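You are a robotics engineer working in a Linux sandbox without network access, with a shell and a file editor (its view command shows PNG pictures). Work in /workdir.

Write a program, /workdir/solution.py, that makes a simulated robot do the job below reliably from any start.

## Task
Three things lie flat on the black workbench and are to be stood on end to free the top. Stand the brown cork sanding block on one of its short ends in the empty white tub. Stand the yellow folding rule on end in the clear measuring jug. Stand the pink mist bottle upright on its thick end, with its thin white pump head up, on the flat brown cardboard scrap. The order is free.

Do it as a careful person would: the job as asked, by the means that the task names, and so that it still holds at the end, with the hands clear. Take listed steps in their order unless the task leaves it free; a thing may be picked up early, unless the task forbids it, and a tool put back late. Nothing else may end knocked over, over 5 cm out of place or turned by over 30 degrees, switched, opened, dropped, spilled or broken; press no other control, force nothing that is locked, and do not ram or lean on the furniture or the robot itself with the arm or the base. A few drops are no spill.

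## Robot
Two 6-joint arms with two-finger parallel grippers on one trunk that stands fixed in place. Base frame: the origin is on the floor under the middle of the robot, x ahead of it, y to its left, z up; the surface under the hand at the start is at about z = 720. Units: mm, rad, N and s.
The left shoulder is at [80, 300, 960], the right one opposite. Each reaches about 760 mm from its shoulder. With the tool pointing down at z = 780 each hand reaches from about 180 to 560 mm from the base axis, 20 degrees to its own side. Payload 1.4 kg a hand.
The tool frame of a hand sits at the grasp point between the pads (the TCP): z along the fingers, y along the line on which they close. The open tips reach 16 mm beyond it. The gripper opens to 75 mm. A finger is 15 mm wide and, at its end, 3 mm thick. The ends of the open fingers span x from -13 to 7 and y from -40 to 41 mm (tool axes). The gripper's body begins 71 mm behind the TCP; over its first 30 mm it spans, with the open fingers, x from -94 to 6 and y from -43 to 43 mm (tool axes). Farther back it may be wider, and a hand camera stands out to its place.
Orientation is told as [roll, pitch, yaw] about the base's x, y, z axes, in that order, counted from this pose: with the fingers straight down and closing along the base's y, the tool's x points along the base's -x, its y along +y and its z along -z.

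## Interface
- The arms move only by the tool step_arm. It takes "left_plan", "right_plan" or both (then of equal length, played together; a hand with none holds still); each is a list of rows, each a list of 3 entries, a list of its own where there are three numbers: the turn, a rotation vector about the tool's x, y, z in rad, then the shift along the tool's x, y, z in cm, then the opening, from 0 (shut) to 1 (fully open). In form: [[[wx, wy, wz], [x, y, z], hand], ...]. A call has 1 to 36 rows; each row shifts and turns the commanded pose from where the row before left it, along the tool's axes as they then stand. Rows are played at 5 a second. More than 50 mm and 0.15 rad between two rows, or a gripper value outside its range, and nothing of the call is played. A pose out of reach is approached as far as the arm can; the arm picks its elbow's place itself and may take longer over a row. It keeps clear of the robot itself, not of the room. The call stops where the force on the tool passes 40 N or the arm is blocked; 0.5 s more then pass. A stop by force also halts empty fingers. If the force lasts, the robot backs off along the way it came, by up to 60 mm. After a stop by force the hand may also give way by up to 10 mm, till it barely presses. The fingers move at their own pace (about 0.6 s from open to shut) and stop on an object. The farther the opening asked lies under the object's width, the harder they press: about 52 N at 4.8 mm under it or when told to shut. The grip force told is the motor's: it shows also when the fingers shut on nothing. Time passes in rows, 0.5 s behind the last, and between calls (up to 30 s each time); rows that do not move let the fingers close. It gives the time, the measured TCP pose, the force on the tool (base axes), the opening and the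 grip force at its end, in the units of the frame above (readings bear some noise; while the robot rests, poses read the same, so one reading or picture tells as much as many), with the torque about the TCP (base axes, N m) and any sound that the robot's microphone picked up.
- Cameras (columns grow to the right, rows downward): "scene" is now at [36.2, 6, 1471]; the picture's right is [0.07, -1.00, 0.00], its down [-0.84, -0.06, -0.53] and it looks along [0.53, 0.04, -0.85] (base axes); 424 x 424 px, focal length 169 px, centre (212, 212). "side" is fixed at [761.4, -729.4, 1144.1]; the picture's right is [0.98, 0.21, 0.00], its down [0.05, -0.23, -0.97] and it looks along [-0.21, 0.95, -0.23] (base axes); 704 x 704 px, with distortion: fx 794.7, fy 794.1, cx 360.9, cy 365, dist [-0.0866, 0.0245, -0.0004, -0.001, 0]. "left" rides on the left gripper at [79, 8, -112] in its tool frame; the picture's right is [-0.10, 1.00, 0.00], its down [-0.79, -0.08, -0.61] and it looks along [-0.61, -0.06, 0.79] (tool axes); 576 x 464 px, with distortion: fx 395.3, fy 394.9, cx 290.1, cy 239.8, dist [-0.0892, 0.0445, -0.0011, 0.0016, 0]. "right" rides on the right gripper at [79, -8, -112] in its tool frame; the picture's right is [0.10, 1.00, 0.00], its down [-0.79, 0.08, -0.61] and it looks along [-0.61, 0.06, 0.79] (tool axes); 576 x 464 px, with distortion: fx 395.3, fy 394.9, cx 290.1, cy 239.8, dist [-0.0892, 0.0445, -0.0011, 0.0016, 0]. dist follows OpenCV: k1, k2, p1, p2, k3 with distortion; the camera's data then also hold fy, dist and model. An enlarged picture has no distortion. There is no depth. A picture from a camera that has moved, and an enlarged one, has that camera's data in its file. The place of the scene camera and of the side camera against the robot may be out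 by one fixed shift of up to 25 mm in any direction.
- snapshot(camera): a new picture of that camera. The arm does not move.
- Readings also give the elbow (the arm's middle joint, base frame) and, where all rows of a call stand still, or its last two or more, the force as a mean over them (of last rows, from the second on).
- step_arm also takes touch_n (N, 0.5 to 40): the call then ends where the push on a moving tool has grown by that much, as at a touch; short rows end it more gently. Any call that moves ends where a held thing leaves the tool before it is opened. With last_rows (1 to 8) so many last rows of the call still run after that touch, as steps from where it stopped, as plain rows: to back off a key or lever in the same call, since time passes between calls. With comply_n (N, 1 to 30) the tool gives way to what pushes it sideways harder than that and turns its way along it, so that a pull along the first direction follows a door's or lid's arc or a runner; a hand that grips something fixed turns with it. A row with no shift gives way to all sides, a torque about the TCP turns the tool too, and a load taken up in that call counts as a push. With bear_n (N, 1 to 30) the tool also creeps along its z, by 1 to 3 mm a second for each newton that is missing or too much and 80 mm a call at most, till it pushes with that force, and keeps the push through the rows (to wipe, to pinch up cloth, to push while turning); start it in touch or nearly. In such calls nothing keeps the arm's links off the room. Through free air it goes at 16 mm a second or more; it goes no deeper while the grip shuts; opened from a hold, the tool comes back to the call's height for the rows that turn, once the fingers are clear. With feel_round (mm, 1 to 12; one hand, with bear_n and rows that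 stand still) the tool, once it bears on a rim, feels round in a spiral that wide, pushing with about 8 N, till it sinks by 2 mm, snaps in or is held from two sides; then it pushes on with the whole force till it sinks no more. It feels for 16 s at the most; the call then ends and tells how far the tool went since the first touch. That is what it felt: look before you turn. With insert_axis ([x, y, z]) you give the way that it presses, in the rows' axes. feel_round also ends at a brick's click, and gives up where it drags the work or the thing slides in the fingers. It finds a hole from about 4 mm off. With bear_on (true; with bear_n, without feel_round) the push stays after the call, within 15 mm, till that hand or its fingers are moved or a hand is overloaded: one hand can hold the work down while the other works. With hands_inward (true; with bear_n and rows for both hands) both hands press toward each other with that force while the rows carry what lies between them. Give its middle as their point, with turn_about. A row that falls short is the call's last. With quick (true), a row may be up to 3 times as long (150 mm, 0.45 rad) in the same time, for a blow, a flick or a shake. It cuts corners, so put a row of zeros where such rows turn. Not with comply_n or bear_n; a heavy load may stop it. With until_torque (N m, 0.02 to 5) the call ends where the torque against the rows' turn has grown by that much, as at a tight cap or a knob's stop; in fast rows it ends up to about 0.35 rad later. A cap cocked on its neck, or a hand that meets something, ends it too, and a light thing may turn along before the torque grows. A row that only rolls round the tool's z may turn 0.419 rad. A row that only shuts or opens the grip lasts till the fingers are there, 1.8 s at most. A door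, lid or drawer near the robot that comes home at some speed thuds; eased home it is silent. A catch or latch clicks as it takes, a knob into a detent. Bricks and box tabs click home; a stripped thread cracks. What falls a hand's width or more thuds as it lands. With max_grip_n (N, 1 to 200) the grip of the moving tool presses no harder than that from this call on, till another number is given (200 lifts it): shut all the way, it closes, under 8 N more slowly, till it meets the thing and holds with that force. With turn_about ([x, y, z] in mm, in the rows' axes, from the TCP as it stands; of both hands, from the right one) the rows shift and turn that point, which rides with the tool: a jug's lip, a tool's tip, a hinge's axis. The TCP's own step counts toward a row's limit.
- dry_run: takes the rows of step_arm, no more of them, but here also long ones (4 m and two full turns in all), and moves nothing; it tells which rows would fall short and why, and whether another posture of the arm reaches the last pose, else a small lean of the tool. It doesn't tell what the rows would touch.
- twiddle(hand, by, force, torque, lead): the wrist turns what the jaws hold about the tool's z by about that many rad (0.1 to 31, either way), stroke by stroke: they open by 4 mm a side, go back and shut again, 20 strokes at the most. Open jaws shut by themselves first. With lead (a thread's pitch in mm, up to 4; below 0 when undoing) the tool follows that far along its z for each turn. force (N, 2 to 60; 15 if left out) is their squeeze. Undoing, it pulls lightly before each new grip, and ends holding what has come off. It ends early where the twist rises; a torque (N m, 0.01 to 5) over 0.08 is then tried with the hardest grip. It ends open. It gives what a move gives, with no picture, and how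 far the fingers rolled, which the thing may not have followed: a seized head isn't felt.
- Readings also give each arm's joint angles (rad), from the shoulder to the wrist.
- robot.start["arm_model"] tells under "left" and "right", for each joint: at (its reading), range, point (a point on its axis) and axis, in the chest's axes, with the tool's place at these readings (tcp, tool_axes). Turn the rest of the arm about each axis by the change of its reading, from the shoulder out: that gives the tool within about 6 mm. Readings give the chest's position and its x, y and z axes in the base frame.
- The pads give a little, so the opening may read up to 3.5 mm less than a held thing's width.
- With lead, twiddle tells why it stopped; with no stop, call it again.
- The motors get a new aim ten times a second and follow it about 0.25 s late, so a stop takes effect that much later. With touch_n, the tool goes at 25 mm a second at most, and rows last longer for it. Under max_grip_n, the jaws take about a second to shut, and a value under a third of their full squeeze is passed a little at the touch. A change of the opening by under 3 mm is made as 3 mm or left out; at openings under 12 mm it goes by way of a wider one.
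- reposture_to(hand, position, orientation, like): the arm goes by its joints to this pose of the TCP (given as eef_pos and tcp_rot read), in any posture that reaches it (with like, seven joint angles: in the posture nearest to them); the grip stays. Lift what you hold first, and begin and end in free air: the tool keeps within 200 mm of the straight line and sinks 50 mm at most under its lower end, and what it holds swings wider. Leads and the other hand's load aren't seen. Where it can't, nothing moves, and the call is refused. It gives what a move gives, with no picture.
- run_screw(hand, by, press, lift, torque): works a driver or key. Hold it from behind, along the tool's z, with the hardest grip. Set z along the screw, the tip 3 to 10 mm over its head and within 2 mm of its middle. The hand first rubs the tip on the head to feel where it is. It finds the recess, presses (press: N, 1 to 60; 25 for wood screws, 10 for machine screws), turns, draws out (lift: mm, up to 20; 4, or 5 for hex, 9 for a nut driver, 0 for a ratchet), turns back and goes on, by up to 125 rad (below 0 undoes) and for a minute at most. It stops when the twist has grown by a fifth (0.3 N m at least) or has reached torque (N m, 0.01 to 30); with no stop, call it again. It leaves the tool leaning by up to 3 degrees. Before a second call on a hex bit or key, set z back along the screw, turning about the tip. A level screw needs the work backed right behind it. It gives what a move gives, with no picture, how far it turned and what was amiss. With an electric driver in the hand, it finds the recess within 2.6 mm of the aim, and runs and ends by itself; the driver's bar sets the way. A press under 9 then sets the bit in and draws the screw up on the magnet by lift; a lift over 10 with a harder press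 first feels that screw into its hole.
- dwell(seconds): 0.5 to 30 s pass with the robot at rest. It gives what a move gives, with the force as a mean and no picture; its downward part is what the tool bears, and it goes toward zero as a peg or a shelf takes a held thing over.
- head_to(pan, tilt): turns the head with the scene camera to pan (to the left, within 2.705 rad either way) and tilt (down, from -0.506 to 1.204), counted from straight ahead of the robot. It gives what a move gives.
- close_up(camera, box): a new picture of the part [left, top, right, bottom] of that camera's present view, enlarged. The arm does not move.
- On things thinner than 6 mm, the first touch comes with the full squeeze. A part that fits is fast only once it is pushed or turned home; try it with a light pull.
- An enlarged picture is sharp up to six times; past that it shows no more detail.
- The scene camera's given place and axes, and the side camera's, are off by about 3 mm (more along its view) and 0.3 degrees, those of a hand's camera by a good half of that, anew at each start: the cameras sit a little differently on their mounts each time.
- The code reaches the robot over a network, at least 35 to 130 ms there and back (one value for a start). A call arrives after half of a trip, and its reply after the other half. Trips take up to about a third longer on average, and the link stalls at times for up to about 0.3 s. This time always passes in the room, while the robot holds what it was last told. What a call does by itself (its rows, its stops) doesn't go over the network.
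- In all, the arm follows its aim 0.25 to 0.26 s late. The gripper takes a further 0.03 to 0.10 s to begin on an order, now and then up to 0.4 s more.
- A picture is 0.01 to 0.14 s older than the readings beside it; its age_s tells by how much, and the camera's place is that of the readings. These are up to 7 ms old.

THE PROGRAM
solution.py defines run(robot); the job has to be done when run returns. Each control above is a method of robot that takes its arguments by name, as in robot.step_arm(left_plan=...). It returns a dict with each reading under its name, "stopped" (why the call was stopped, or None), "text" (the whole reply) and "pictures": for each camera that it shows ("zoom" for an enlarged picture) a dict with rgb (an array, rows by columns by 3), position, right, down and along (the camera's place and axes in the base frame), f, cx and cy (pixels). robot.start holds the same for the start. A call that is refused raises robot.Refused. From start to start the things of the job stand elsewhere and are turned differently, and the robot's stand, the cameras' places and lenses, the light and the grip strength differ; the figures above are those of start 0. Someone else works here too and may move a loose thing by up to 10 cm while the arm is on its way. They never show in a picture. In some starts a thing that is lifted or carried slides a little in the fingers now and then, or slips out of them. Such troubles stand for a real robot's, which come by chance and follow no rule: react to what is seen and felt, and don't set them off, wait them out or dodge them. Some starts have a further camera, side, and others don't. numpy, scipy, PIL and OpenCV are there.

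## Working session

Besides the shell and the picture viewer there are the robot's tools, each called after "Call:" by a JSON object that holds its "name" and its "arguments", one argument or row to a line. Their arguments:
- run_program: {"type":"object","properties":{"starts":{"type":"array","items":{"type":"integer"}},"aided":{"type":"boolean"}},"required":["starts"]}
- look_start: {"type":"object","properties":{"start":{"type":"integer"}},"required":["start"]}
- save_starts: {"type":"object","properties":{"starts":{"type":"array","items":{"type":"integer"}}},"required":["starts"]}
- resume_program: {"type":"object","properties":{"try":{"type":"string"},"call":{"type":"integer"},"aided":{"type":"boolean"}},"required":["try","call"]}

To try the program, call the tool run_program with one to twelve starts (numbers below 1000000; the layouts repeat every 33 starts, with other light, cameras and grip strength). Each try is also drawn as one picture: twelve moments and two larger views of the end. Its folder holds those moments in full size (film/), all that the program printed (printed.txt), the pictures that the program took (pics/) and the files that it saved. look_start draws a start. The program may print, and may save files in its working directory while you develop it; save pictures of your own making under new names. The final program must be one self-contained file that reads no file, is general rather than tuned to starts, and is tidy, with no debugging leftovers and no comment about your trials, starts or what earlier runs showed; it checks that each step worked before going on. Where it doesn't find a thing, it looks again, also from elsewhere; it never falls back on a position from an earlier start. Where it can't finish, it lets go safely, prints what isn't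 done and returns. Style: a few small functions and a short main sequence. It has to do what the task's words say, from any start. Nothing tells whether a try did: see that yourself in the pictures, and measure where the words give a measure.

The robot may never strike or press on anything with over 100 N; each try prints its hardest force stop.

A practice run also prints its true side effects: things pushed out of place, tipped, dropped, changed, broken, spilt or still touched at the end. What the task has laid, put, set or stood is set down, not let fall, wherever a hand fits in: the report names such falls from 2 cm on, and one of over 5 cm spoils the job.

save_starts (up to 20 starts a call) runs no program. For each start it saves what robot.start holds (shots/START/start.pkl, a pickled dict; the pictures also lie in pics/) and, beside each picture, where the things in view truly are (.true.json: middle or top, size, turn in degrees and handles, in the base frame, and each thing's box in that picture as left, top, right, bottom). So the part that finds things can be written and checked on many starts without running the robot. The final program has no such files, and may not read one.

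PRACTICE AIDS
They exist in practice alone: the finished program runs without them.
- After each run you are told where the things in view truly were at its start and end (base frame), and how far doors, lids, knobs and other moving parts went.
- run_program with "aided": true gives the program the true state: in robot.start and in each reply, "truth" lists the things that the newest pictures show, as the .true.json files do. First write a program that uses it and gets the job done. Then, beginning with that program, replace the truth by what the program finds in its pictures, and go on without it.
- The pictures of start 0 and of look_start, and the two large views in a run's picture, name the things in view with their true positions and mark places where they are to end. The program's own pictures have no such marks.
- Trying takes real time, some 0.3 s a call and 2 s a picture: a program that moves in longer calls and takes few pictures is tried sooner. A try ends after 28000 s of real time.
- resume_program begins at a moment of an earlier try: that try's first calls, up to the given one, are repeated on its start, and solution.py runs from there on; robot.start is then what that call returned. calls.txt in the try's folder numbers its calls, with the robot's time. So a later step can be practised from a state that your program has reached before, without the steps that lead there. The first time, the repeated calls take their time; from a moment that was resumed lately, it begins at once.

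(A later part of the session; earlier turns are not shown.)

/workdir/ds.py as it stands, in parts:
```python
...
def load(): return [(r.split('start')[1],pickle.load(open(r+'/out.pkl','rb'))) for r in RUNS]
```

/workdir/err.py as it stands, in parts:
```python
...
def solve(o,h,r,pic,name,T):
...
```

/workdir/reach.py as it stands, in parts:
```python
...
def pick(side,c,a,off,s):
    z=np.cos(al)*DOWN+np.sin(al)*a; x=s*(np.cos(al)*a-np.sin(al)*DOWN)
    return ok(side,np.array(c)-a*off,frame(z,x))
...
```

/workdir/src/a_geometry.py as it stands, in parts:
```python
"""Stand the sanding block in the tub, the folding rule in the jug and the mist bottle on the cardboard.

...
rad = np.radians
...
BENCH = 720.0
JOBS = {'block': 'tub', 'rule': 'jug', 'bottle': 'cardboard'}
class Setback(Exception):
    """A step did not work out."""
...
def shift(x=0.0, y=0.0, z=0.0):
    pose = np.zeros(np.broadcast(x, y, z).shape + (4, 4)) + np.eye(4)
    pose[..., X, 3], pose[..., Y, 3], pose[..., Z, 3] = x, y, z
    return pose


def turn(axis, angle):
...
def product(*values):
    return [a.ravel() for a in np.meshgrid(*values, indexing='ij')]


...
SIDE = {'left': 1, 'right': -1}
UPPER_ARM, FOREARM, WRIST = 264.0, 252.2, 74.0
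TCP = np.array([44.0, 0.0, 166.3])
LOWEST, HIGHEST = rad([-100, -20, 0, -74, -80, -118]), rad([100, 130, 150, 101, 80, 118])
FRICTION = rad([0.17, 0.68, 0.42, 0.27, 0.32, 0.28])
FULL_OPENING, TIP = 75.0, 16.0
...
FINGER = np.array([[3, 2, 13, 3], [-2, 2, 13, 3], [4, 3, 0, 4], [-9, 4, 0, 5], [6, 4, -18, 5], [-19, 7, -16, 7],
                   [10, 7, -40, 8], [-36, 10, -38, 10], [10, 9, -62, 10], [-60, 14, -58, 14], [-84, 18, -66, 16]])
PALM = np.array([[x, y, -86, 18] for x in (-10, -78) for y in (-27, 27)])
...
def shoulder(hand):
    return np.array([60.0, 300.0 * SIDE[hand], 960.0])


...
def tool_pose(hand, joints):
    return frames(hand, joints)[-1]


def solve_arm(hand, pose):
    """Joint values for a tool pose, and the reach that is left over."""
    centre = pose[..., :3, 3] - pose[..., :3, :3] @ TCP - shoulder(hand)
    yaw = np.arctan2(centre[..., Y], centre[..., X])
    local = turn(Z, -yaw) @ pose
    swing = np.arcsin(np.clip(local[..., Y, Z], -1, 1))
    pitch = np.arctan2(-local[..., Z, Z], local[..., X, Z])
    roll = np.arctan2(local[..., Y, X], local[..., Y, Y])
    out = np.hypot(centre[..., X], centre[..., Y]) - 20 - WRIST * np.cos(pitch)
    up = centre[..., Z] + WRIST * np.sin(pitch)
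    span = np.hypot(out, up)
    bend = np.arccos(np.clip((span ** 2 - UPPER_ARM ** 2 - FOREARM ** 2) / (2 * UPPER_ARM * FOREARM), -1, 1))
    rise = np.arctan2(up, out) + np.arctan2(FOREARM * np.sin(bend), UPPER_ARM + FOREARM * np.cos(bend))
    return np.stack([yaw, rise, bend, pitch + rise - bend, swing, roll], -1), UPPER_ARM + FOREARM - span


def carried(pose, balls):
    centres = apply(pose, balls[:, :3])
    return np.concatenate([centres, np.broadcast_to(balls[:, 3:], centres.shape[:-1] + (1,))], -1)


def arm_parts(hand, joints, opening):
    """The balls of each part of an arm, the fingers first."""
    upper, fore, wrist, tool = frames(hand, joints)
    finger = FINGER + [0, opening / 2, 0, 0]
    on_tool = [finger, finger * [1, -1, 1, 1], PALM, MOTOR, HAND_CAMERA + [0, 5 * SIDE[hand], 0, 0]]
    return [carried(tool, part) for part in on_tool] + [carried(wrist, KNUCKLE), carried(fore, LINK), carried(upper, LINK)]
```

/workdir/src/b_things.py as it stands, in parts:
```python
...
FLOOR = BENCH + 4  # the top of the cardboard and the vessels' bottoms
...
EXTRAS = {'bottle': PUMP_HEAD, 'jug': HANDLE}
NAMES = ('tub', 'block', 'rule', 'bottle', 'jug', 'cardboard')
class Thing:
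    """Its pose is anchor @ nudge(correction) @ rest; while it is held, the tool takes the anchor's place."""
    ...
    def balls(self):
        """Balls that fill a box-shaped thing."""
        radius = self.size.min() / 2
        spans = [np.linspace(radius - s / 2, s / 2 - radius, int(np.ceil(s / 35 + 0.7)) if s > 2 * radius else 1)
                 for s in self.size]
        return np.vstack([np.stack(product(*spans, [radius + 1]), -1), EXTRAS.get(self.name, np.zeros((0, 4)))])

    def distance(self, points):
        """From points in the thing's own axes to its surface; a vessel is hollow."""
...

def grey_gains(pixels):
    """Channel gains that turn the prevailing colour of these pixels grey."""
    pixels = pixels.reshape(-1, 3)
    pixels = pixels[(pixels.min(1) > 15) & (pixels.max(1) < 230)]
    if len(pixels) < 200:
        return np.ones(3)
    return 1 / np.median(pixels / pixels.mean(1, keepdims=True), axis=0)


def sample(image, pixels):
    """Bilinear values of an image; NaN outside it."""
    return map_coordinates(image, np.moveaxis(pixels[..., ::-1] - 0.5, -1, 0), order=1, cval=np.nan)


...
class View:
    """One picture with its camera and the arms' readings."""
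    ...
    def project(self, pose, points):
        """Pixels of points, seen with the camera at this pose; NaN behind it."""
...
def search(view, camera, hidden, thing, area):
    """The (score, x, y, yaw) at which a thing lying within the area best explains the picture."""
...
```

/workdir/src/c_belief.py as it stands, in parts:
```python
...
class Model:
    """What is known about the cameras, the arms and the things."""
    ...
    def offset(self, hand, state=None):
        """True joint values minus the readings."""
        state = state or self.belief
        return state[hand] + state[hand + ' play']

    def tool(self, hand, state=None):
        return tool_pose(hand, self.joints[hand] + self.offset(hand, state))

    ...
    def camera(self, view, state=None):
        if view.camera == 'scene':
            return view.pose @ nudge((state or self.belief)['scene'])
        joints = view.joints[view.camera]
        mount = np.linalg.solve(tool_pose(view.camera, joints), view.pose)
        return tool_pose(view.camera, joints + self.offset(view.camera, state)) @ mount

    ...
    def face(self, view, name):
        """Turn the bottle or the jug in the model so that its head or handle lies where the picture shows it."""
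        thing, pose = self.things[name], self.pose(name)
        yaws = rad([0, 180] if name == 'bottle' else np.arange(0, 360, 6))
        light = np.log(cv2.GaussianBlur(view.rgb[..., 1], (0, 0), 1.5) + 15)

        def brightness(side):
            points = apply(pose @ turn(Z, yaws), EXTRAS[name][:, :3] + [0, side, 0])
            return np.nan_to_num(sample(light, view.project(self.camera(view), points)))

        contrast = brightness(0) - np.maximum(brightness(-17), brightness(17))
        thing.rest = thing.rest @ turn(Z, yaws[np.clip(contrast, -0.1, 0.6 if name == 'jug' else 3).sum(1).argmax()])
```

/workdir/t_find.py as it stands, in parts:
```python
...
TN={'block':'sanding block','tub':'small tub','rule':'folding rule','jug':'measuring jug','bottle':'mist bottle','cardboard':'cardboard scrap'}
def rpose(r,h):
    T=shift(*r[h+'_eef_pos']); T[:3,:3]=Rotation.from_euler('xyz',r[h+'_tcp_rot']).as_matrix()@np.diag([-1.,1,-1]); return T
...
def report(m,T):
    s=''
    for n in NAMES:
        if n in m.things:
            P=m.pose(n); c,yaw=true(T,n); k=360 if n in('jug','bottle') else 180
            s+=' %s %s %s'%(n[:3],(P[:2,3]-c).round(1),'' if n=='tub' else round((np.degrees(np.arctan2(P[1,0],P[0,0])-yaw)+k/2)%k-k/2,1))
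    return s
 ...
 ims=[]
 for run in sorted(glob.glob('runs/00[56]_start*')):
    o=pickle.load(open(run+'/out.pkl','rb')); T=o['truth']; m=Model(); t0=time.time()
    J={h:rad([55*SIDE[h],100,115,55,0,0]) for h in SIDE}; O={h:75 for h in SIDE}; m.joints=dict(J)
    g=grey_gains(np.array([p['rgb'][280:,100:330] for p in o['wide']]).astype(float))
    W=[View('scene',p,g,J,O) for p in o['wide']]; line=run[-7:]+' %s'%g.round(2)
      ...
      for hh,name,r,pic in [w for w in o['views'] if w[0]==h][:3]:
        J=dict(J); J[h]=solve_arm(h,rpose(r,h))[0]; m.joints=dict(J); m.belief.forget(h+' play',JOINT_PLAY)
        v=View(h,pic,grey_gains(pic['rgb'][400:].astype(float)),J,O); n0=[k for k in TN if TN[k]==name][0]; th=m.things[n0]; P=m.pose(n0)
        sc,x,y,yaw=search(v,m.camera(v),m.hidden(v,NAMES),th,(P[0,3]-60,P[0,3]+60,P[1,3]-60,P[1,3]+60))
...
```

```bash
cd /workdir; python - <<'E'
s=open('src/b_things.py').read()
a=s.index('def grey_gains'); b=s.index('def sample')
s=s[:a]+'''def colour_gains(camera, rgb):
    """Channel gains that undo a camera's colour cast, judged from white things or, close by, from the bench."""
    pixels = rgb.reshape(-1, 3).astype(float)
    low, high, tone = (130, 245, [1, 1, 1]) if camera == 'scene' else (15, 90, [1.04, 0.98, 0.98])
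    pixels = pixels[(pixels.min(1) > low) & (pixels.max(1) < high) & (pixels.min(1) > 0.77 * pixels.max(1))]
    if len(pixels) < 500:
        return np.ones(3)
    return tone / np.median(pixels / pixels.mean(1, keepdims=True), axis=0)


'''+s[b:]
open('src/b_things.py','w').write(s)
s=open('t_find.py').read()
s=s.replace("g=grey_gains(np.array([p['rgb'][280:,100:330] for p in o['wide']]).astype(float))","g=colour_gains('scene',o['wide'][1]['rgb'])")
s=s.replace("grey_gains(pic['rgb'][400:].astype(float))","colour_gains(h,pic['rgb'])")
s=s.replace("m=Model(); t0","m=Model(); m.quality=m.surprise=0; t0")
open('t_find.py','w').write(s)
E
python t_find.py alt
```

```text
start23 [0.98 1.   1.01] | tub 1.00/0.27 q1.00 | blo 1.00/0.45 q0.99 | rul 0.97/0.30 q0.99 | bot 0.97/0.38 q0.95 | jug 0.90/0.18 q0.81 | car 1.00/0.67 q1.00
    scene  tub [-3.7  2.8]  blo [-4.5  3. ] 0.1 rul [-4.1  4.3] 0.3 bot [-3.9  2.2] 0.3 jug [-3.3  3.6] -4.2 car [-4.5  3.5] 0.4
     l:blo 1.00 q1.00 s3 +tb l:rul 0.90 q1.00 s1 +c l:bot 1.00 q0.99 s1 +tb r:blo 1.00 q1.00 s2 +rc r:bot 0.89 q0.92 s9 + r:blo 0.98 q0.99 s2 +rc
    hand   tub [4.2 4.5]  blo [3.  4.7] 0.3 rul [2.2 6.6] 0.5 bot [3.9 3.3] 0.4 jug [4.4 6.1] -4.2 car [2.  5.2] 0.7 7s
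_start4 [0.96 1.01 1.02] | tub 0.99/0.34 q1.00 | blo 1.00/0.49 q1.00 | rul 0.99/0.34 q0.87 | bot 0.97/0.40 q0.94 | jug 0.86/0.23 q0.87 | car 1.00/0.65 q1.00
    scene  tub [-1.7 -3.7]  blo [-2.5 -3. ] -0.3 rul [-0.4 -3.3] 0.2 bot [-2.3 -2.9] -0.1 jug [-0.8 -3.9] -0.2 car [-0.5 -2.6] -0.5
     l:blo 0.95 q1.00 s2 +bc l:rul 0.69 q0.90 s2 +c l:bot 0.98 q0.99 s1 +t r:blo 0.95 q1.00 s4 +trbjc r:bot 0.93 q0.90 s0 +tbrc r:blo 1.00 q0.99 s0 +rbjc
    hand   tub [-4.6 -2.7]  blo [-5.3 -2.1] -0.3 rul [-3.5 -1.5] 0.3 bot [-5.3 -2.4] -0.0 jug [-3.5 -2.5] 0.6 car [-3.9 -1.2] -0.3 7s
start34 [0.98 1.   1.01] | tub 1.00/0.30 q1.00 | blo 0.98/0.52 q1.00 | rul 0.92/0.30 q0.99 | bot 0.97/0.37 q0.95 | jug 0.90/0.25 q0.86 | car 1.00/0.65 q1.00
    scene  tub [-8.   3.6]  blo [-7.3  4. ] -0.4 rul [-7.1  4.3] -0.5 bot [-8.4  4.3] -0.3 jug [-5.9  3.6] -3.4 car [-5.6  5.8] 0.2
     l:blo 1.00 q1.00 s1 +tbj l:rul 0.85 q1.00 s0 +bb l:bot 0.99 q0.95 s0 +tb r:blo 0.78 q0.93 s4 +rj r:bot 0.98 q0.94 s1 + r:blo 0.97 q0.98 s1 +rbj
    hand   tub [ 1.1 -2.8]  blo [ 1.6 -2.3] -0.3 rul [ 1.5 -2.5] -0.4 bot [ 0.9 -2.7] -0.2 jug [ 1.5 -2.3] -3.0 car [ 2.2 -1. ] 0.3 7s
start39 [1.   1.01 0.99] | tub 1.00/0.34 q0.99 | blo 1.00/0.44 q1.00 | rul 1.00/0.30 q0.99 | bot 0.98/0.40 q0.95 | jug 0.98/0.25 q1.00 | car 0.99/0.60 q1.00
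    scene  tub [-4.2  2.6]  blo [-5.8  3.2] 0.5 rul [-5.7  3. ] -0.1 bot [-4.9  2.2] 0.1 jug [-4.4  3.4] 1.5 car [-4.6  3.5] 0.4
     l:blo 0.98 q1.00 s2 +tjc l:rul 0.90 q0.89 s4 + l:bot 0.48 q0.62 s1 +tbc r:blo 0.82 q0.99 s2 +rj r:bot 0.90 q0.94 s1 + r:blo 0.65 q0.98 s0 +rj
    hand   tub [-3.3 -2.3]  blo [-4.2 -1.2] 0.4 rul [-4.2 -1. ] -0.1 bot [-4.5 -2.9] 0.2 jug [-2.  -1.1] -1.9 car [-3.6 -1.2] 0.4 6s
start41 [0.93 1.   1.07] | tub 1.00/0.37 q1.00 | blo 1.00/0.44 q0.99 | rul 1.00/0.31 q0.98 | bot 0.95/0.37 q0.95 | jug 0.95/0.20 q0.90 | car 0.95/0.61 q1.00
    scene  tub [-2.4  6.8]  blo [-3.2  7.7] -0.4 rul [-2.   7.2] -0.2 bot [-2.8  7.1] -0.0 jug [-1.4  6.1] -1.0 car [-1.9  7.2] -0.3
     l:blo 1.00 q1.00 s1 +tb l:rul 0.92 q0.81 s7 + r:blo 0.75 q1.00 s3 +rbc r:bot 0.90 q0.94 s1 +bc r:blo 0.98 q1.00 s1 +tbc
    hand   tub [-2.7  4.3]  blo [-4.2  5.9] -0.5 rul [-2.3  8. ] -0.4 bot [-4.4  5.6] -0.1 jug [-0.6  4.6] -1.2 car [-2.8  6.9] -0.5 7s
start43 [1.02 1.01 0.98] | tub 0.98/0.33 q1.00 | blo 1.00/0.42 q1.00 | rul 0.99/0.36 q0.94 | bot 0.98/0.36 q0.96 | jug 0.94/0.27 q0.89 | car 0.99/0.62 q1.00
    scene  tub [-16.7   4.7]  blo [-16.7   3.6] -0.5 rul [-16.1   3.3] -0.0 bot [-15.3   4. ] 0.1 jug [-17.4   3.8] -1.6 car [-15.3   4.3] -0.3
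     l:blo 0.93 q0.86 s3 +b l:rul 0.83 q0.99 s5 +j l:bot 0.99 q0.95 s0 +tbjc r:blo 1.00 q0.92 s3 +t r:bot 0.92 q0.91 s1 +brc
    hand   tub [-1.8 -1.3]  blo [-1.5 -2.1] -0.6 rul [-0.9 -2.5] 0.0 bot [-0.7 -1.8] 0.0 jug [-1.6 -2.1] -2.3 car [ 0.1 -1.3] -0.2 6s
start50 [0.97 1.01 1.02] | tub 1.00/0.29 q0.99 | blo 1.00/0.45 q1.00 | rul 1.00/0.33 q1.00 | bot 0.97/0.40 q0.96 | jug 0.97/0.26 q0.88 | car 0.95/0.61 q0.99
    scene  tub [-8.6  2. ]  blo [-9.3  1.3] 0.1 rul [-9.3  2. ] -0.2 bot [-8.9  1. ] 0.2 jug [-9.   2.6] -3.0 car [-8.8  1.5] 0.2
     l:blo 0.84 q1.00 s2 +trb l:rul 0.86 q1.00 s1 +jc l:bot 0.98 q0.97 s0 +tbrc r:blo 0.88 q0.93 s4 +tr r:bot 0.95 q0.91 s1 +brjc r:blo 0.82 q1.00 s0 +trbj
    hand   tub [-1.6  0.5]  blo [-2.1 -0.3] 0.3 rul [-2.4  0.8] -0.1 bot [-2.5 -1. ] 0.3 jug [-1.7  1.7] -3.9 car [-2.3  0.1] 0.2 7s
start51 [0.97 1.   1.03] | tub 0.97/0.36 q1.00 | blo 1.00/0.47 q1.00 | rul 0.98/0.25 q0.99 | bot 0.97/0.41 q0.96 | jug 0.92/0.23 q0.86 | car 0.89/0.63 q1.00
    scene  tub [-13.3   0.2]  blo [-13.2   1. ] 0.3 rul [-11.5   0.3] -0.2 bot [-12.1   0.3] -0.1 jug [-12.6   0.1] 0.7 car [-11.1   0.6] -0.0
     l:blo 0.93 q1.00 s2 +tb l:rul 0.96 q0.99 s5 + l:bot 0.99 q1.00 s2 +b r:blo 0.73 q0.99 s1 +trbj r:bot 0.92 q0.82 s1 +c r:blo 0.86 q0.98 s0 +tbc
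    hand   tub [-4.2 -2.4]  blo [-3.9 -1.1] -0.0 rul [-1.3 -1.6] -0.3 bot [-3.5 -0.8] -0.4 jug [-2.5 -1.9] 1.4 car [-1.9 -0.5] -0.2 6s
start52 [1.01 1.   0.98] | tub 0.95/0.34 q0.99 | blo 1.00/0.49 q1.00 | rul 0.85/0.37 q1.00 | bot 0.98/0.39 q0.94 | jug 0.83/0.34 q0.88 | car 1.00/0.60 q1.00
    scene  tub [-4.1 -3.2]  blo [-5.2 -2.7] -0.4 rul [-3.5 -3.1] -0.5 bot [-4.3 -2.4] -0.1 jug [-3.7 -3.1] -0.7 car [-3.2 -2.7] 0.1
     l:blo 0.94 q1.00 s0 +tbc l:rul 0.68 q0.98 s0 + l:bot 0.99 q0.96 s1 +tbc r:blo 0.99 q1.00 s1 +tbc r:bot 0.98 q0.92 s0 +tbc r:blo 0.94 q0.96 s1 +tbc
    hand   tub [-3.5 -4.2]  blo [-4.5 -3.8] -0.4 rul [-3.2 -3.5] -0.4 bot [-4.  -3.3] -0.2 jug [-2.9 -3.9] -0.7 car [-3.  -3.3] 0.1 6s
start54 [1.06 0.99 0.96] | tub 1.00/0.38 q1.00 | blo 1.00/0.49 q1.00 | rul 0.99/0.36 q0.97 | bot 0.99/0.55 q0.94 | jug 0.96/0.20 q0.90 | car 1.00/0.69 q1.00
    scene  tub [-7.5 -8.1]  blo [-8.7 -8.2] -0.3 rul [-8.1 -8.7] 0.3 bot [-7.6 -7.6] -0.1 jug [-7.4 -8.3] -0.6 car [-6.8 -7.7] -0.2
     l:blo 0.94 q1.00 s1 +tbj l:rul 0.63 q0.94 s1 + l:bot 1.00 q0.99 s0 +tbc r:blo 0.99 q0.94 s2 +trjc r:bot 0.96 q0.94 s0 +tbrc r:blo 0.72 q0.42 s9 FAIL +
    hand   tub [-4.2 -0.2]  blo [-5.  0.] -0.2 rul [-4.4 -0.1] 0.4 bot [-4.5 -0. ] -0.0 jug [-3.8 -0.4] -0.0 car [-3.1  0.9] -0.0 6s
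start62 [0.97 1.01 1.02] | tub 0.97/0.34 q1.00 | blo 0.98/0.47 q0.98 | rul 0.94/0.36 q1.00 | bot 0.97/0.38 q0.83 | jug 0.97/0.30 q0.90 | car 0.99/0.66 q1.00
    scene  tub [-2.9  5. ]  blo [-2.7  5.6] -0.4 rul [-1.5  6.8] 0.2 bot [-2.8  5.4] -0.1 jug [-2.2  4.1] 39.6 car [-2.1  5.4] 0.5
     l:blo 1.00 q1.00 s1 +j l:rul 0.86 q0.95 s2 + l:bot 0.97 q0.95 s1 +tc r:blo 0.97 q0.99 s1 +rjc r:bot 0.96 q0.93 s1 +bc r:blo 0.96 q0.96 s1 +rjc
    hand   tub [2.5 4.3]  blo [0.7 4.7] 0.2 rul [-0.1  6.2] 0.7 bot [1.3 2.7] 0.2 jug [1.8 4.3] 39.2 car [1.2 3.9] 0.9 7s
start64 [0.99 1.01 1.  ] | tub 1.00/0.34 q0.98 | blo 0.99/0.49 q1.00 | rul 0.89/0.36 q1.00 | bot 0.98/0.38 q0.94 | jug 0.96/0.30 q0.90 | car 0.92/0.55 q1.00
    scene  tub [-1.   5.5]  blo [-2.5  5.1] 0.7 rul [-2.7  5.4] 0.9 bot [-1.   4.6] 0.3 jug [-1.7  5.6] 1.1 car [-1.5  5.5] -0.2
     l:blo 1.00 q1.00 s1 +jc l:rul 0.96 q0.99 s2 +c l:bot 0.92 q0.97 s1 +tbj r:blo 0.88 q0.96 s3 +rbjc r:bot 1.00 q1.00 s2 +tbj r:blo 1.00 q1.00 s1 +tbj
    hand   tub [5.4 6.8]  blo [2.7 6.6] 0.8 rul [1.4 8.2] 1.0 bot [4.7 5.2] 0.5 jug [4.5 7.6] -1.1 car [3.  7.7] 0.1 7s
```

```bash
cd /workdir; cat > src/d_room.py <<'E'
# ---------------------------------------------------------------- free space

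MAP_X, MAP_Y, MAP_STEP = (150, 950), (-700, 800), 5
LOW_CLUTTER = BENCH + 55
STAND_EDGE, STAND_TOP = 165.0, 900.0


def map_clutter(model, views):
    """Maps of the distance to low and to tall clutter: all that is bright or coloured and no known thing."""
    x, y, z = np.meshgrid(np.arange(*MAP_X, MAP_STEP), np.arange(*MAP_Y, MAP_STEP), BENCH + np.arange(15, 216, 20),
                          indexing='ij')
    filled = np.full(x.shape, np.nan)
    for view in views:
        stuff = ((view.rgb.max(-1) > 115) | (np.ptp(view.rgb, axis=-1) > 28)).astype(np.float32)
        hidden = model.hidden(view) > 0
        stuff = cv2.morphologyEx(np.where(hidden, 0, stuff), cv2.MORPH_OPEN, np.ones((4, 4)))
        stuff = cv2.morphologyEx(stuff, cv2.MORPH_CLOSE, np.ones((5, 5)))
        stuff[hidden] = np.nan
        filled = np.fmax(filled, sample(stuff, view.project(model.camera(view), np.stack([x, y, z], -1))))
    low = filled[..., 0] > 0.5
    tall = low & ((filled < 0.5).sum(-1) <= 1) & ((filled > 0.5).sum(-1) >= 7)
    tall = low & (distance_transform_edt(~tall) * MAP_STEP < 35)
    return [distance_transform_edt(~cells) * MAP_STEP for cells in (low, tall)]


def clearance(model, balls, skip=()):
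    """The least gap between each group of balls and the robot's stand, the clutter and the things."""
    points = balls[..., :3]
    cell = (points[..., :2] - [MAP_X[0], MAP_Y[0]]) / MAP_STEP
    row, column = np.moveaxis(np.clip(cell.round().astype(int), 0, np.array(model.clutter[0].shape) - 1), -1, 0)
    gap = np.minimum(np.hypot(model.clutter[0][row, column], np.maximum(points[..., Z] - LOW_CLUTTER, 0)),
                     model.clutter[1][row, column])
    gap = np.minimum(gap, np.hypot(np.maximum(points[..., X] - STAND_EDGE, 0), np.maximum(points[..., Z] - STAND_TOP, 0)))
    for name in set(model.things) - set(skip):
        thing, pose = model.things[name], model.pose(name)
        near = np.abs(points - pose[:3, 3]).max(-1) < thing.size.max() / 2 + 90
        gap[near] = np.minimum(gap[near], thing.distance((points[near] - pose[:3, 3]) @ pose[:3, :3]))
    return (gap - balls[..., 3]).min(-1)


def height_above_bench(balls):
    return (balls[..., Z] - balls[..., 3]).min(-1) - BENCH


# ---------------------------------------------------------------- planning

COMFORT = rad([10, 10, 35, 12, 25, 12])  # the distance from the joints' limits that counts as ample
PAD = 12.0  # from the TCP to the spot near the tips by which grasps are laid out
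BACK_OFF = 45.0
RAISE = rad([0, 8, 0, 0, 0, 0])
DETOUR = 1.0  # the cost of laying a thing down on the way
INSETS = {'block': (20, 16, 12), 'rule': (36, 28, 20), 'bottle': (36, 27, 18)}  # of a grasp from the top end
Plan = namedtuple('Plan', 'cost hand hold direct')


def strain(margin, least, ample):
    """Nothing for an ample margin, 1 for the least one, and infinite below that."""
    return np.where(margin < least, np.inf, np.clip((ample - margin) / (ample - least), 0, None) ** 2)


def opening_for(thing):
    return min(FULL_OPENING, thing.size[Y] + 30)


def arm_cost(model, hand, name, joints):
    """The cost of each run of postures at a thing, by nearness to the joints' limits and to obstacles."""
    readings = joints - model.offset(hand)
    cost = strain(np.minimum(readings - LOWEST, HIGHEST - readings), 0, COMFORT).max(-2).sum(-1)
    able = np.isfinite(cost)
    parts = arm_parts(hand, joints[able], opening_for(model.things[name]))
    fingers, body = np.concatenate(parts[:2], -2), np.concatenate(parts[2:], -2)
    body_gap = np.minimum(clearance(model, body, [name]), height_above_bench(body))
    cost[able] += strain(clearance(model, fingers, [name]).min(-1), 1, 12) + strain(body_gap.min(-1), 4, 30)
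    return cost


def grasps(thing, direct):
    """Tool poses in a thing's axes and their costs.  Direct grasps are near the top end; the others may lean."""
    length, width, height = thing.size
    if direct:
        flip, pitch, inset = product([0] if thing.name == 'bottle' else [0, np.pi], rad(np.arange(-10, 51, 5)),
                                     INSETS[thing.name])
        along, roll = inset - length / 2, 0 * flip
        cost = 0.15 * (inset / max(inset) - 1) ** 2 / 0.2 + 0.2 * ((pitch - rad(15)) / rad(30)) ** 2
    else:
        flip, pitch, along, roll = product([0, np.pi], rad(np.arange(-50, 51, 10)),
                                           np.linspace(-1, 1, 5) * (length / 2 - 22), rad(np.arange(-24, 25, 6)))
        cost = 0.3 * (along / 100) ** 2 + 0.3 * (pitch / rad(45)) ** 2 + (roll / rad(24)) ** 2
    aim = turn(X, roll) @ turn(Y, -pitch) @ turn(X, np.pi) @ shift(z=-PAD)
    fingers = np.concatenate([carried(aim, finger) for finger in finger_balls(opening_for(thing))], -2)
    level = np.maximum(5 - height / 2 - (fingers[..., Z] - fingers[..., 3]).min(-1), height / 2 - 24)
    bite = height / 2 - level - np.abs(np.sin(roll)) * width / 2
    return turn(Z, flip) @ shift(along, 0, level) @ aim, cost + strain(bite, 3, 8)


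def pick_cost(model, hand, name, tools):
    joints = solve_arm(hand, np.stack([tools, shift(z=25) @ tools, tools @ shift(z=-BACK_OFF)], -3))
    return arm_cost(model, hand, name, np.concatenate([joints, joints[..., -1:, :] + RAISE], -2))


def withdrawn(tool):
    return shift(z=22) @ tool @ shift(z=-BACK_OFF)


def ways_to_stand(model, hand, name, holds):
    """For each hold, runs of tool poses from above the goal down to it, and their costs."""
    thing, goal = model.things[name], JOBS[name]
    centre = model.pose(goal)[:2, 3]
    nearer, lean, drop = {'block': ([0, 5], [0], [0, 5, 10]), 'rule': ([0, 8, 16, 24], [0, 8, 16], [0]),
                          'bottle': ([0, 8], [0], [0])}[name]
    swing, nearer, lean, drop = (v[:, None] for v in product(rad(np.arange(-50, 51, 10)), nearer, rad(lean), drop))
    share = np.linspace(1, 0, 5)
    rise = drop + share * (model.things[goal].size[Z] + 18 - drop)
    feet = (shift(*centre, FLOOR) @ turn(Z, np.arctan2(*(centre - shoulder(hand)[:2])[::-1])) @ shift(-nearer, 0, rise)
            @ turn(Z, swing) @ turn(Y, -lean * share))
    upright = shift(z=thing.size[X] / 2) @ turn(Y, np.sign(holds[:, X, X]) * np.pi / 2)
    upright = turn(Z, -np.arctan2((upright @ holds)[:, Y, Z], (upright @ holds)[:, X, Z])) @ upright
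    poses = feet @ upright[:, None, None]
    tools = poses @ holds[:, None, None]
    cost = arm_cost(model, hand, name, solve_arm(hand, np.concatenate([tools, withdrawn(tools[:, :, -1:])], 2)))
    able = np.isfinite(cost)
    cost[able] += strain(clearance(model, carried(poses[able], thing.balls()), [name, 'cardboard']).min(-1), 3, 16)
    return tools, cost + (0.1 * (swing / rad(40)) ** 2 + 0.01 * nearer + 0.7 * lean + 0.04 * drop)[:, 0]


def handy_spots(model, name, direct_grasps):
    """Free places to lay a thing, each with the cost of standing it up from there."""
    thing = model.things[name]
    x, y, yaw = product(np.arange(300, 561, 40), np.arange(-200, 441, 40), rad(np.arange(0, 360, 15)))
    spots = shift(x, y, BENCH + thing.size[Z] / 2) @ turn(Z, yaw)
    balls = carried(spots, thing.balls())
    crowding = strain(np.minimum(clearance(model, balls, [name]), balls[..., X].min(-1) - 230), 12, 40)
    spots, crowding = spots[np.isfinite(crowding)], crowding[np.isfinite(crowding)]
    onward = np.full(len(spots), 20.0)
    for cost, hand, hold, _ in sorted(direct_grasps, key=lambda plan: plan.cost)[:24:2]:
        onward = np.minimum(onward, cost + pick_cost(model, hand, name, spots @ hold))
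    return spots, crowding + onward


def ways_to_lay(model, hand, name, holds, spots):
    """For each hold, runs of tool poses from above a free place down to it, and their costs."""
    places, cost = spots
    best = np.argsort(cost + 1e-4 * np.linalg.norm(places[:, :3, 3] - model.pose(name)[:3, 3], axis=1))[:250]
    tools = places[best] @ holds[:, None]
    return shift(z=np.array([30.0, 15.0, 0.0])) @ tools[:, :, None], cost[best] + pick_cost(model, hand, name, tools)


def direct_grasps(model, name):
    """Plans for all the grasps from which the thing can be stood at its goal, costed without the pick."""
    holds, cost = grasps(model.things[name], True)
    return [Plan(total, hand, hold, True) for hand in SIDE
            for total, hold in zip(cost + ways_to_stand(model, hand, name, holds)[1].min(1), holds) if total < np.inf]


def plan_pick(model, name):
    """The best way to pick a thing up: to stand it at once, or else to lay it somewhere handier."""
    pose, direct = model.pose(name), direct_grasps(model, name)
    if not direct:
        raise Setback(f'there is no room to reach the {JOBS[name]}')
    plans = [plan._replace(cost=plan.cost + pick_cost(model, plan.hand, name, pose @ plan.hold[None])[0])
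             for plan in direct]
    if min(plan.cost for plan in plans) > min(plan.cost for plan in direct) + DETOUR:
        spots = handy_spots(model, name, direct)
        holds, awkward = grasps(model.things[name], False)
        for hand in SIDE:
            cost = awkward + pick_cost(model, hand, name, pose @ holds)
            best = np.argsort(cost)[:20]
            total = DETOUR + cost[best] + ways_to_lay(model, hand, name, holds[best], spots)[1].min(1, initial=np.inf)
            plans.append(Plan(total.min(), hand, holds[best[total.argmin()]], False))
    plan = min(plans, key=lambda plan: plan.cost)
    if plan.cost == np.inf:
        raise Setback(f'no hand can get at the {name}')
    return plan


def route(model, hand, end, opening):
    """Joint values that lead to the end clear of everything, by way of another posture if need be."""
    start = model.joints[hand] + model.offset(hand)
    held = [name for name, thing in model.things.items() if thing.holder == hand]

    def gaps(joints):
        balls = arm_parts(hand, joints, opening)
        for name in held:
            in_hand = np.linalg.solve(model.tool(hand), model.pose(name))
            balls.append(carried(tool_pose(hand, joints) @ in_hand, model.things[name].balls()))
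        balls = np.concatenate(balls, -2)
        return np.minimum(clearance(model, balls, held), height_above_bench(balls))

    random = np.random.default_rng(0)
    vias = start + (end - start) * random.uniform(0, 1, (400, 1))
    vias += (random.normal(size=(400, 6)) * rad([12, 12, 15, 20, 10, 15]) + 2 * RAISE) * random.uniform(0, 1.6, (400, 1))
    vias = np.vstack([(start + end) / 2, np.clip(vias, LOWEST + COMFORT / 2, HIGHEST - COMFORT / 2)])
    paths = np.concatenate([np.linspace(start, vias, 14, axis=1), np.linspace(vias, end, 14, axis=1)], 1)
    gap = gaps(paths)
    from_ends = [np.abs(paths - joints).max(-1) for joints in (start, end)]
    wanted = np.minimum(np.minimum(gap[0, 0] + 120 * from_ends[0], gap[0, -1] + 120 * from_ends[1]), 50)
    cost = (np.maximum(wanted - gap, 0).max(1) / 10) ** 2 + np.linalg.norm(np.diff(paths, axis=1), axis=-1).sum(1)
    best = cost.argmin()
    if gap[best].min() < min(4, gap[0, 0] - 2, gap[0, -1] - 2):
        raise Setback(f'the {hand} arm has no free way')
    return [vias[best], end] if best else [end]


E
python - <<'E'
s=open('/workdir/src/a_geometry.py').read()
s=s.replace('''    """Joint values for a tool pose, and the reach that is left over."""''','''    """Joint values for a tool pose; the elbow comes out straight where it is out of reach."""''')
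s=s.replace("swing, roll], -1), UPPER_ARM + FOREARM - span","swing, roll], -1)")
s=s.replace("LOWEST, HIGHEST = rad([-100, -20, 0, -74, -80, -118]), rad([100, 130, 150, 101, 80, 118])","LOWEST, HIGHEST = rad([-100, -20, 9, -72, -80, -116]), rad([100, 130, 150, 100, 80, 116])")
s=s.replace('''def arm_parts(hand''','''def finger_balls(opening):
    finger = FINGER + [0, opening / 2, 0, 0]
    return [finger, finger * [1, -1, 1, 1]]


def arm_parts(hand''')
s=s.replace('''    finger = FINGER + [0, opening / 2, 0, 0]
    on_tool = [finger, finger * [1, -1, 1, 1], PALM,''','''    on_tool = [*finger_balls(opening), PALM,''')
open('/workdir/src/a_geometry.py','w').write(s)
s=open('/workdir/src/b_things.py').read()
s=s.replace("        return np.vstack([np.stack(product(*spans, [radius + 1]), -1), EXTRAS.get(self.name, np.zeros((0, 4)))])","""        corners = np.stack(product(*np.outer(self.size / 2 - 2, [-1, 1]), [2]), -1)
        return np.vstack([np.stack(product(*spans, [radius]), -1), corners, *EXTRAS.get(self.name, ())])""")
open('/workdir/src/b_things.py','w').write(s)
s=open('/workdir/t_find.py').read()
s=s.replace("rpose(r,h))[0]","rpose(r,h))").replace("[abc]_","[abcd]_")
open('/workdir/t_find.py','w').write(s)
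E
cat > t_map.py <<'E'
from t_find import *
ims=[]
for run in sorted(glob.glob('runs/00[56]_start*')):
    o=pickle.load(open(run+'/out.pkl','rb')); T=o['truth']; m=Model(); m.quality=0; t0=time.time()
    J={h:rad([55*SIDE[h],100,115,55,0,0]) for h in SIDE}; O={h:75 for h in SIDE}; m.joints=dict(J)
    g=colour_gains('scene',o['wide'][1]['rgb'])
    W=[View('scene',p,g,J,O) for p in o['wide']]; line=run[-7:]
    for n in NAMES:
        th=Thing(n); (sc,x,y,yaw),k=max((search(v,m.camera(v),m.hidden(v),th,(230,900,-420,620)),k) for k,v in enumerate(W))
        m.put(th,shift(x,y,BENCH),turn(Z,yaw)@shift(z=th.size[2]/2),LYING)
        ok=m.fit(W[k],n)
        if n in EXTRAS: m.face(W[k],n)
        line+=' q%.2f%s'%(m.quality,'' if ok else ' FAIL')
    print(line,report(m,T))
    low,tall=map_clutter(m,W)
    im=np.zeros(low.shape+(3,),np.uint8); im[low==0]=(90,90,90); im[tall==0]=(255,80,80); im=cv2.resize(im,None,fx=2,fy=2,interpolation=0)
    for n,t in T.items():
        c=t['centre']; cv2.circle(im,(int((c[1]+700)/2.5),int((c[0]-150)/2.5)),3,(0,255,0) if n in TN.values() else (255,255,0),-1)
    b=T['mist bottle']['centre']; cv2.circle(im,(int((b[1]+286+700)/2.5),int((b[0]+350-150)/2.5)),3,(0,255,255),-1)
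    im=im[::-1,::-1][:,60:-30].copy(); cv2.putText(im,run[-7:],(5,310),0,0.5,(255,255,255)); im[-1]=im[:,-1]=255; ims.append(im)
cv2.imwrite('m.png',np.vstack([np.hstack(ims[k:k+3]) for k in range(0,12,3)])[:,:,::-1])
E
python t_map.py
```

```text
start23 q1.00 q1.00 q1.00 q0.97 q0.82 q1.00  tub [-6.6  2.7]  blo [-7.5  1.9] 0.0 rul [-7.9  2.8] 0.4 bot [-6.9  1.7] 0.4 jug [-6.1  3.4] -0.1 car [-7.6  2.2] 0.4
_start4 q1.00 q1.00 q1.00 q1.00 q0.84 q1.00  tub [-3.2 -3.6]  blo [-3.1 -4.4] -0.4 rul [-2.6 -5.7] 0.2 bot [-2.4 -3.8] 0.0 jug [-3.4 -5.8] -1.3 car [-1.3 -5.3] -0.5
start34 q0.98 q1.00 q0.97 q0.95 q0.89 q1.00  tub [-9.1  4.1]  blo [-8.7  3.4] -0.5 rul [-7.8  2.9] -0.6 bot [-8.9  4. ] -0.2 jug [-7.7  3. ] 2.8 car [-6.2  3.9] 0.2
start39 q1.00 q1.00 q1.00 q0.97 q0.94 q0.98  tub [-6.3 -1.2]  blo [-8.1 -1.9] 0.6 rul [-8.3 -4.3] -0.1 bot [-5.9 -2.6] 0.2 jug [-6.4 -1.6] 0.5 car [-6.  -2.2] 0.6
start41 q1.00 q1.00 q0.95 q1.00 q0.93 q1.00  tub [-4.5  5.8]  blo [-4.2  5.9] -0.4 rul [-3.3  4.9] -0.1 bot [-3.2  4.8] -0.0 jug [-3.   4.1] -0.1 car [-2.4  4.3] -0.3
start43 q1.00 q1.00 q0.92 q1.00 q0.90 q1.00  tub [-19.5   5.1]  blo [-18.    3.4] -0.1 rul [-18.4  -0.4] -0.0 bot [-16.5   3.2] 0.1 jug [-20.7   1.8] -2.6 car [-17.5   1.4] -0.5
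start50 q1.00 q1.00 q1.00 q1.00 q0.92 q0.97  tub [-10.3   0.9]  blo [-9.3  0.3] 0.5 rul [-10.4  -1.1] -0.1 bot [-8.6 -1.3] 0.2 jug [-10.1   0.1] -3.0 car [-9.  -1.9] 0.3
start51 q1.00 q1.00 q0.99 q1.00 q0.91 q0.98  tub [-14.6   1.1]  blo [-13.5   1.7] 0.3 rul [-12.4  -0.8] -0.2 bot [-12.    0.6] -0.1 jug [-12.7   0.1] -3.2 car [-10.8   0.3] 0.2
start52 q1.00 q1.00 q1.00 q1.00 q0.84 q1.00  tub [-6.1 -2.5]  blo [-5.9 -2.6] -0.4 rul [-5.  -4.9] -0.5 bot [-4.6 -2.4] -0.1 jug [-5.4 -2.3] 3.2 car [-4.3 -3.6] 0.5
start54 q1.00 q1.00 q0.98 q0.98 q0.91 q0.96  tub [-7.3 -8. ]  blo [-8.7 -8. ] -0.3 rul [-9.1 -9.3] 0.3 bot [-7.7 -7.8] 0.1 jug [-6.7 -8.4] -1.0 car [-7.1 -8. ] -0.1
start62 q1.00 q1.00 q0.98 q0.95 q0.89 q1.00  tub [-6.7  4. ]  blo [-6.3  3.2] -0.2 rul [-4.7  3.9] 0.1 bot [-5.4  3.6] -0.2 jug [-5.4  2.5] 87.1 car [-4.8  3.2] 0.6
start64 q0.98 q0.97 q1.00 q1.00 q0.89 q0.97  tub [-5.4  3.2]  blo [-6.6  2.2] 0.8 rul [-6.8 -0.7] 1.0 bot [-4.6  1.8] 0.3 jug [-5.9  1.8] 0.8 car [-5.3  0.3] -0.2
```

View /workdir/m.png

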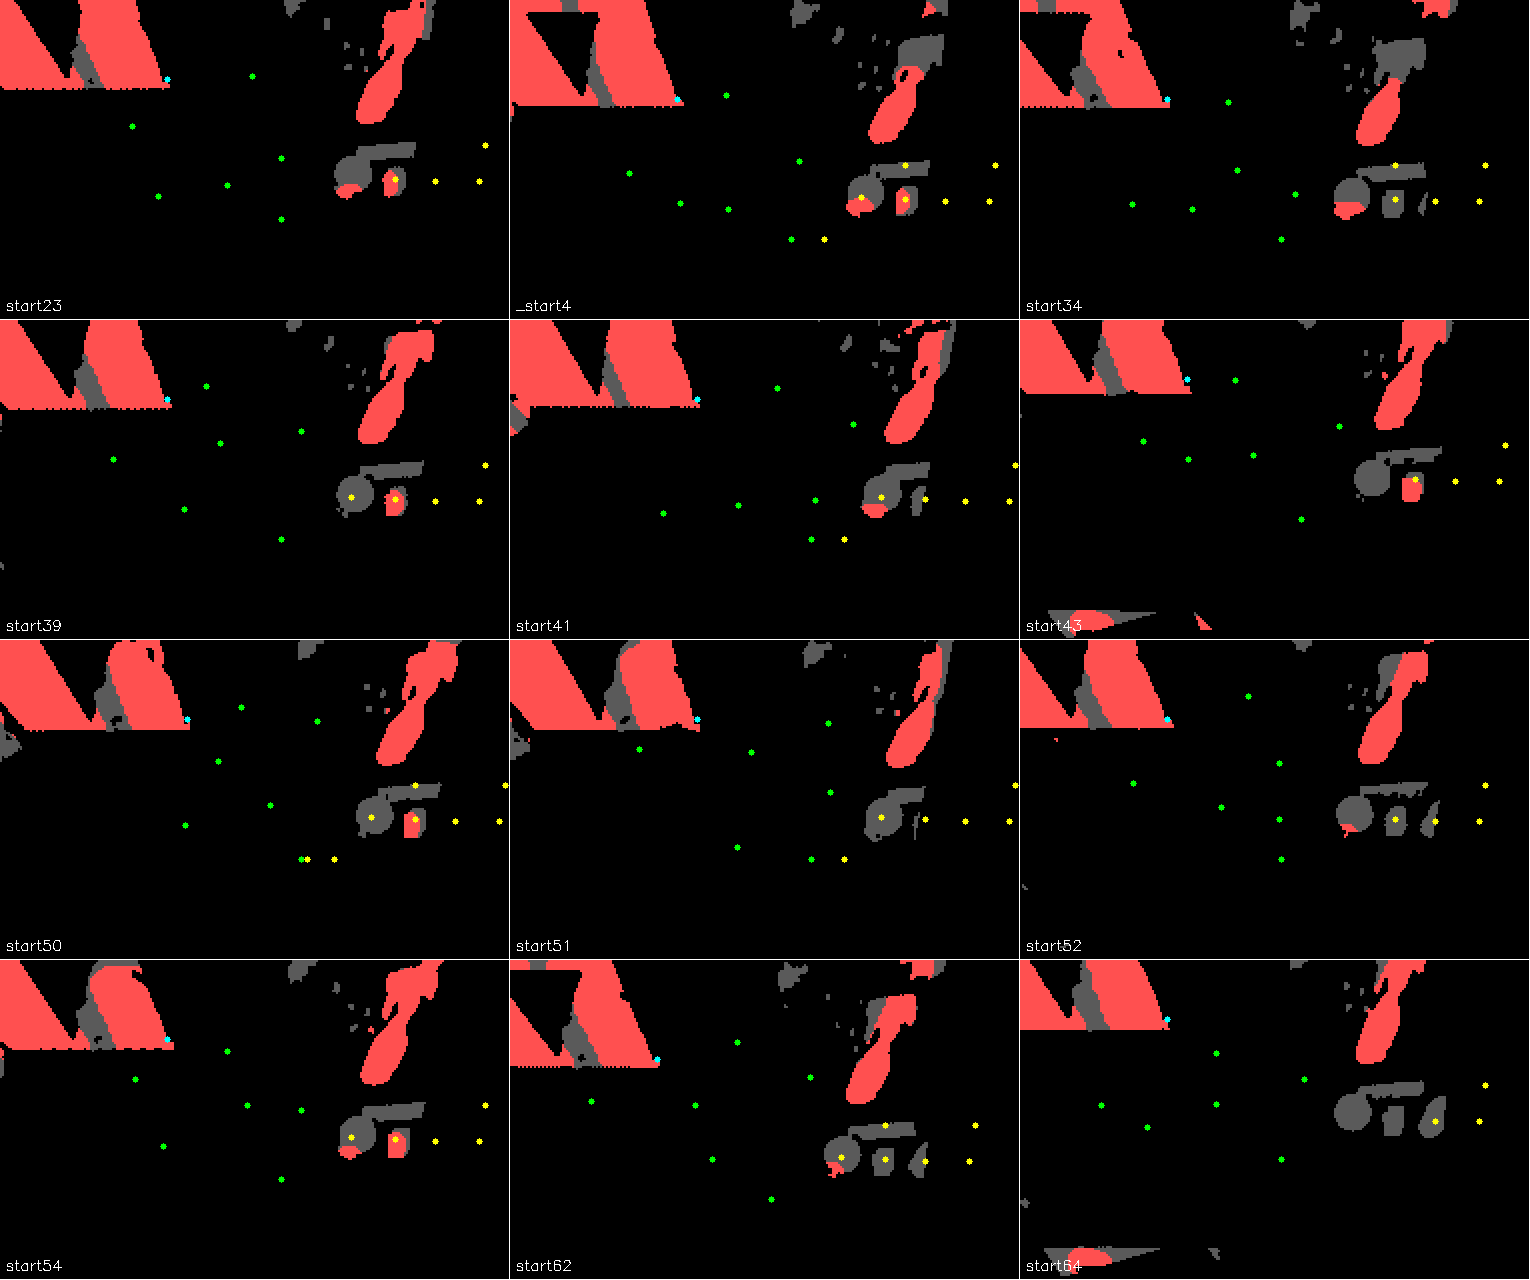

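```bash
cd /workdir; python - <<'E'
s=open('src/d_room.py').read()
s=s.replace("BENCH + np.arange(15, 216, 20),","BENCH + np.arange(15, 216, 10),")
s=s.replace("""    low = filled[..., 0] > 0.5
    tall = low & ((filled < 0.5).sum(-1) <= 1) & ((filled > 0.5).sum(-1) >= 7)
    tall = low & (distance_transform_edt(~tall) * MAP_STEP < 35)
""","""    low = filled[..., 0] > 0.5
    tall = ~(filled < 0.5).any(-1) & ((filled > 0.5).sum(-1) >= 18)
    tall = low & (distance_transform_edt(~tall) * MAP_STEP < 40)
""")
open('src/d_room.py','w').write(s)
s=open('src/c_belief.py').read()
s=s.replace("""        light = np.log(cv2.GaussianBlur(view.rgb[..., 1], (0, 0), 1.5) + 15)
""","""        light = np.log(cv2.GaussianBlur(view.rgb[..., 1], (0, 0), 1.0) + 15)
        light[self.hidden(view, [name]) > 0] = np.nan
""")
s=s.replace("""            return np.nan_to_num(sample(light, view.project(self.camera(view), points)))

        contrast = brightness(0) - np.maximum(brightness(-17), brightness(17))
""","""            return sample(light, view.project(self.camera(view), points))

        contrast = np.nan_to_num(brightness(0) - np.fmax(brightness(-17), brightness(17)))
""")
open('src/c_belief.py','w').write(s)
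E
python t_map.py | sed 's/tub.*jug/jug/'; python -c "
import cv2;im=cv2.imread('/workdir/m.png');cv2.imwrite('/workdir/m.png',cv2.resize(im,None,fx=0.6,fy=0.6,interpolation=cv2.INTER_AREA))"
```

```text
start23 q1.00 q1.00 q1.00 q0.97 q0.82 q1.00  jug [-6.1  3.4] -0.1 car [-7.6  2.2] 0.4
_start4 q1.00 q1.00 q1.00 q1.00 q0.84 q1.00  jug [-3.4 -5.8] -1.3 car [-1.3 -5.3] -0.5
start34 q0.98 q1.00 q0.97 q0.95 q0.89 q1.00  jug [-7.7  3. ] -117.2 car [-6.2  3.9] 0.2
start39 q1.00 q1.00 q1.00 q0.97 q0.94 q0.98  jug [-6.4 -1.6] 0.5 car [-6.  -2.2] 0.6
start41 q1.00 q1.00 q0.95 q1.00 q0.93 q1.00  jug [-3.   4.1] -0.1 car [-2.4  4.3] -0.3
start43 q1.00 q1.00 q0.92 q1.00 q0.90 q1.00  jug [-20.7   1.8] -2.6 car [-17.5   1.4] -0.5
start50 q1.00 q1.00 q1.00 q1.00 q0.92 q0.97  jug [-10.1   0.1] -3.0 car [-9.  -1.9] 0.3
start51 q1.00 q1.00 q0.99 q1.00 q0.91 q0.98  jug [-12.7   0.1] -3.2 car [-10.8   0.3] 0.2
start52 q1.00 q1.00 q1.00 q1.00 q0.84 q1.00  jug [-5.4 -2.3] 3.2 car [-4.3 -3.6] 0.5
start54 q1.00 q1.00 q0.98 q0.98 q0.91 q0.96  jug [-6.7 -8.4] -1.0 car [-7.1 -8. ] -0.1
start62 q1.00 q1.00 q0.98 q0.95 q0.89 q1.00  jug [-5.4  2.5] 39.1 car [-4.8  3.2] 0.6
start64 q0.98 q0.97 q1.00 q1.00 q0.89 q0.97  jug [-5.9  1.8] 0.8 car [-5.3  0.3] -0.2
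```

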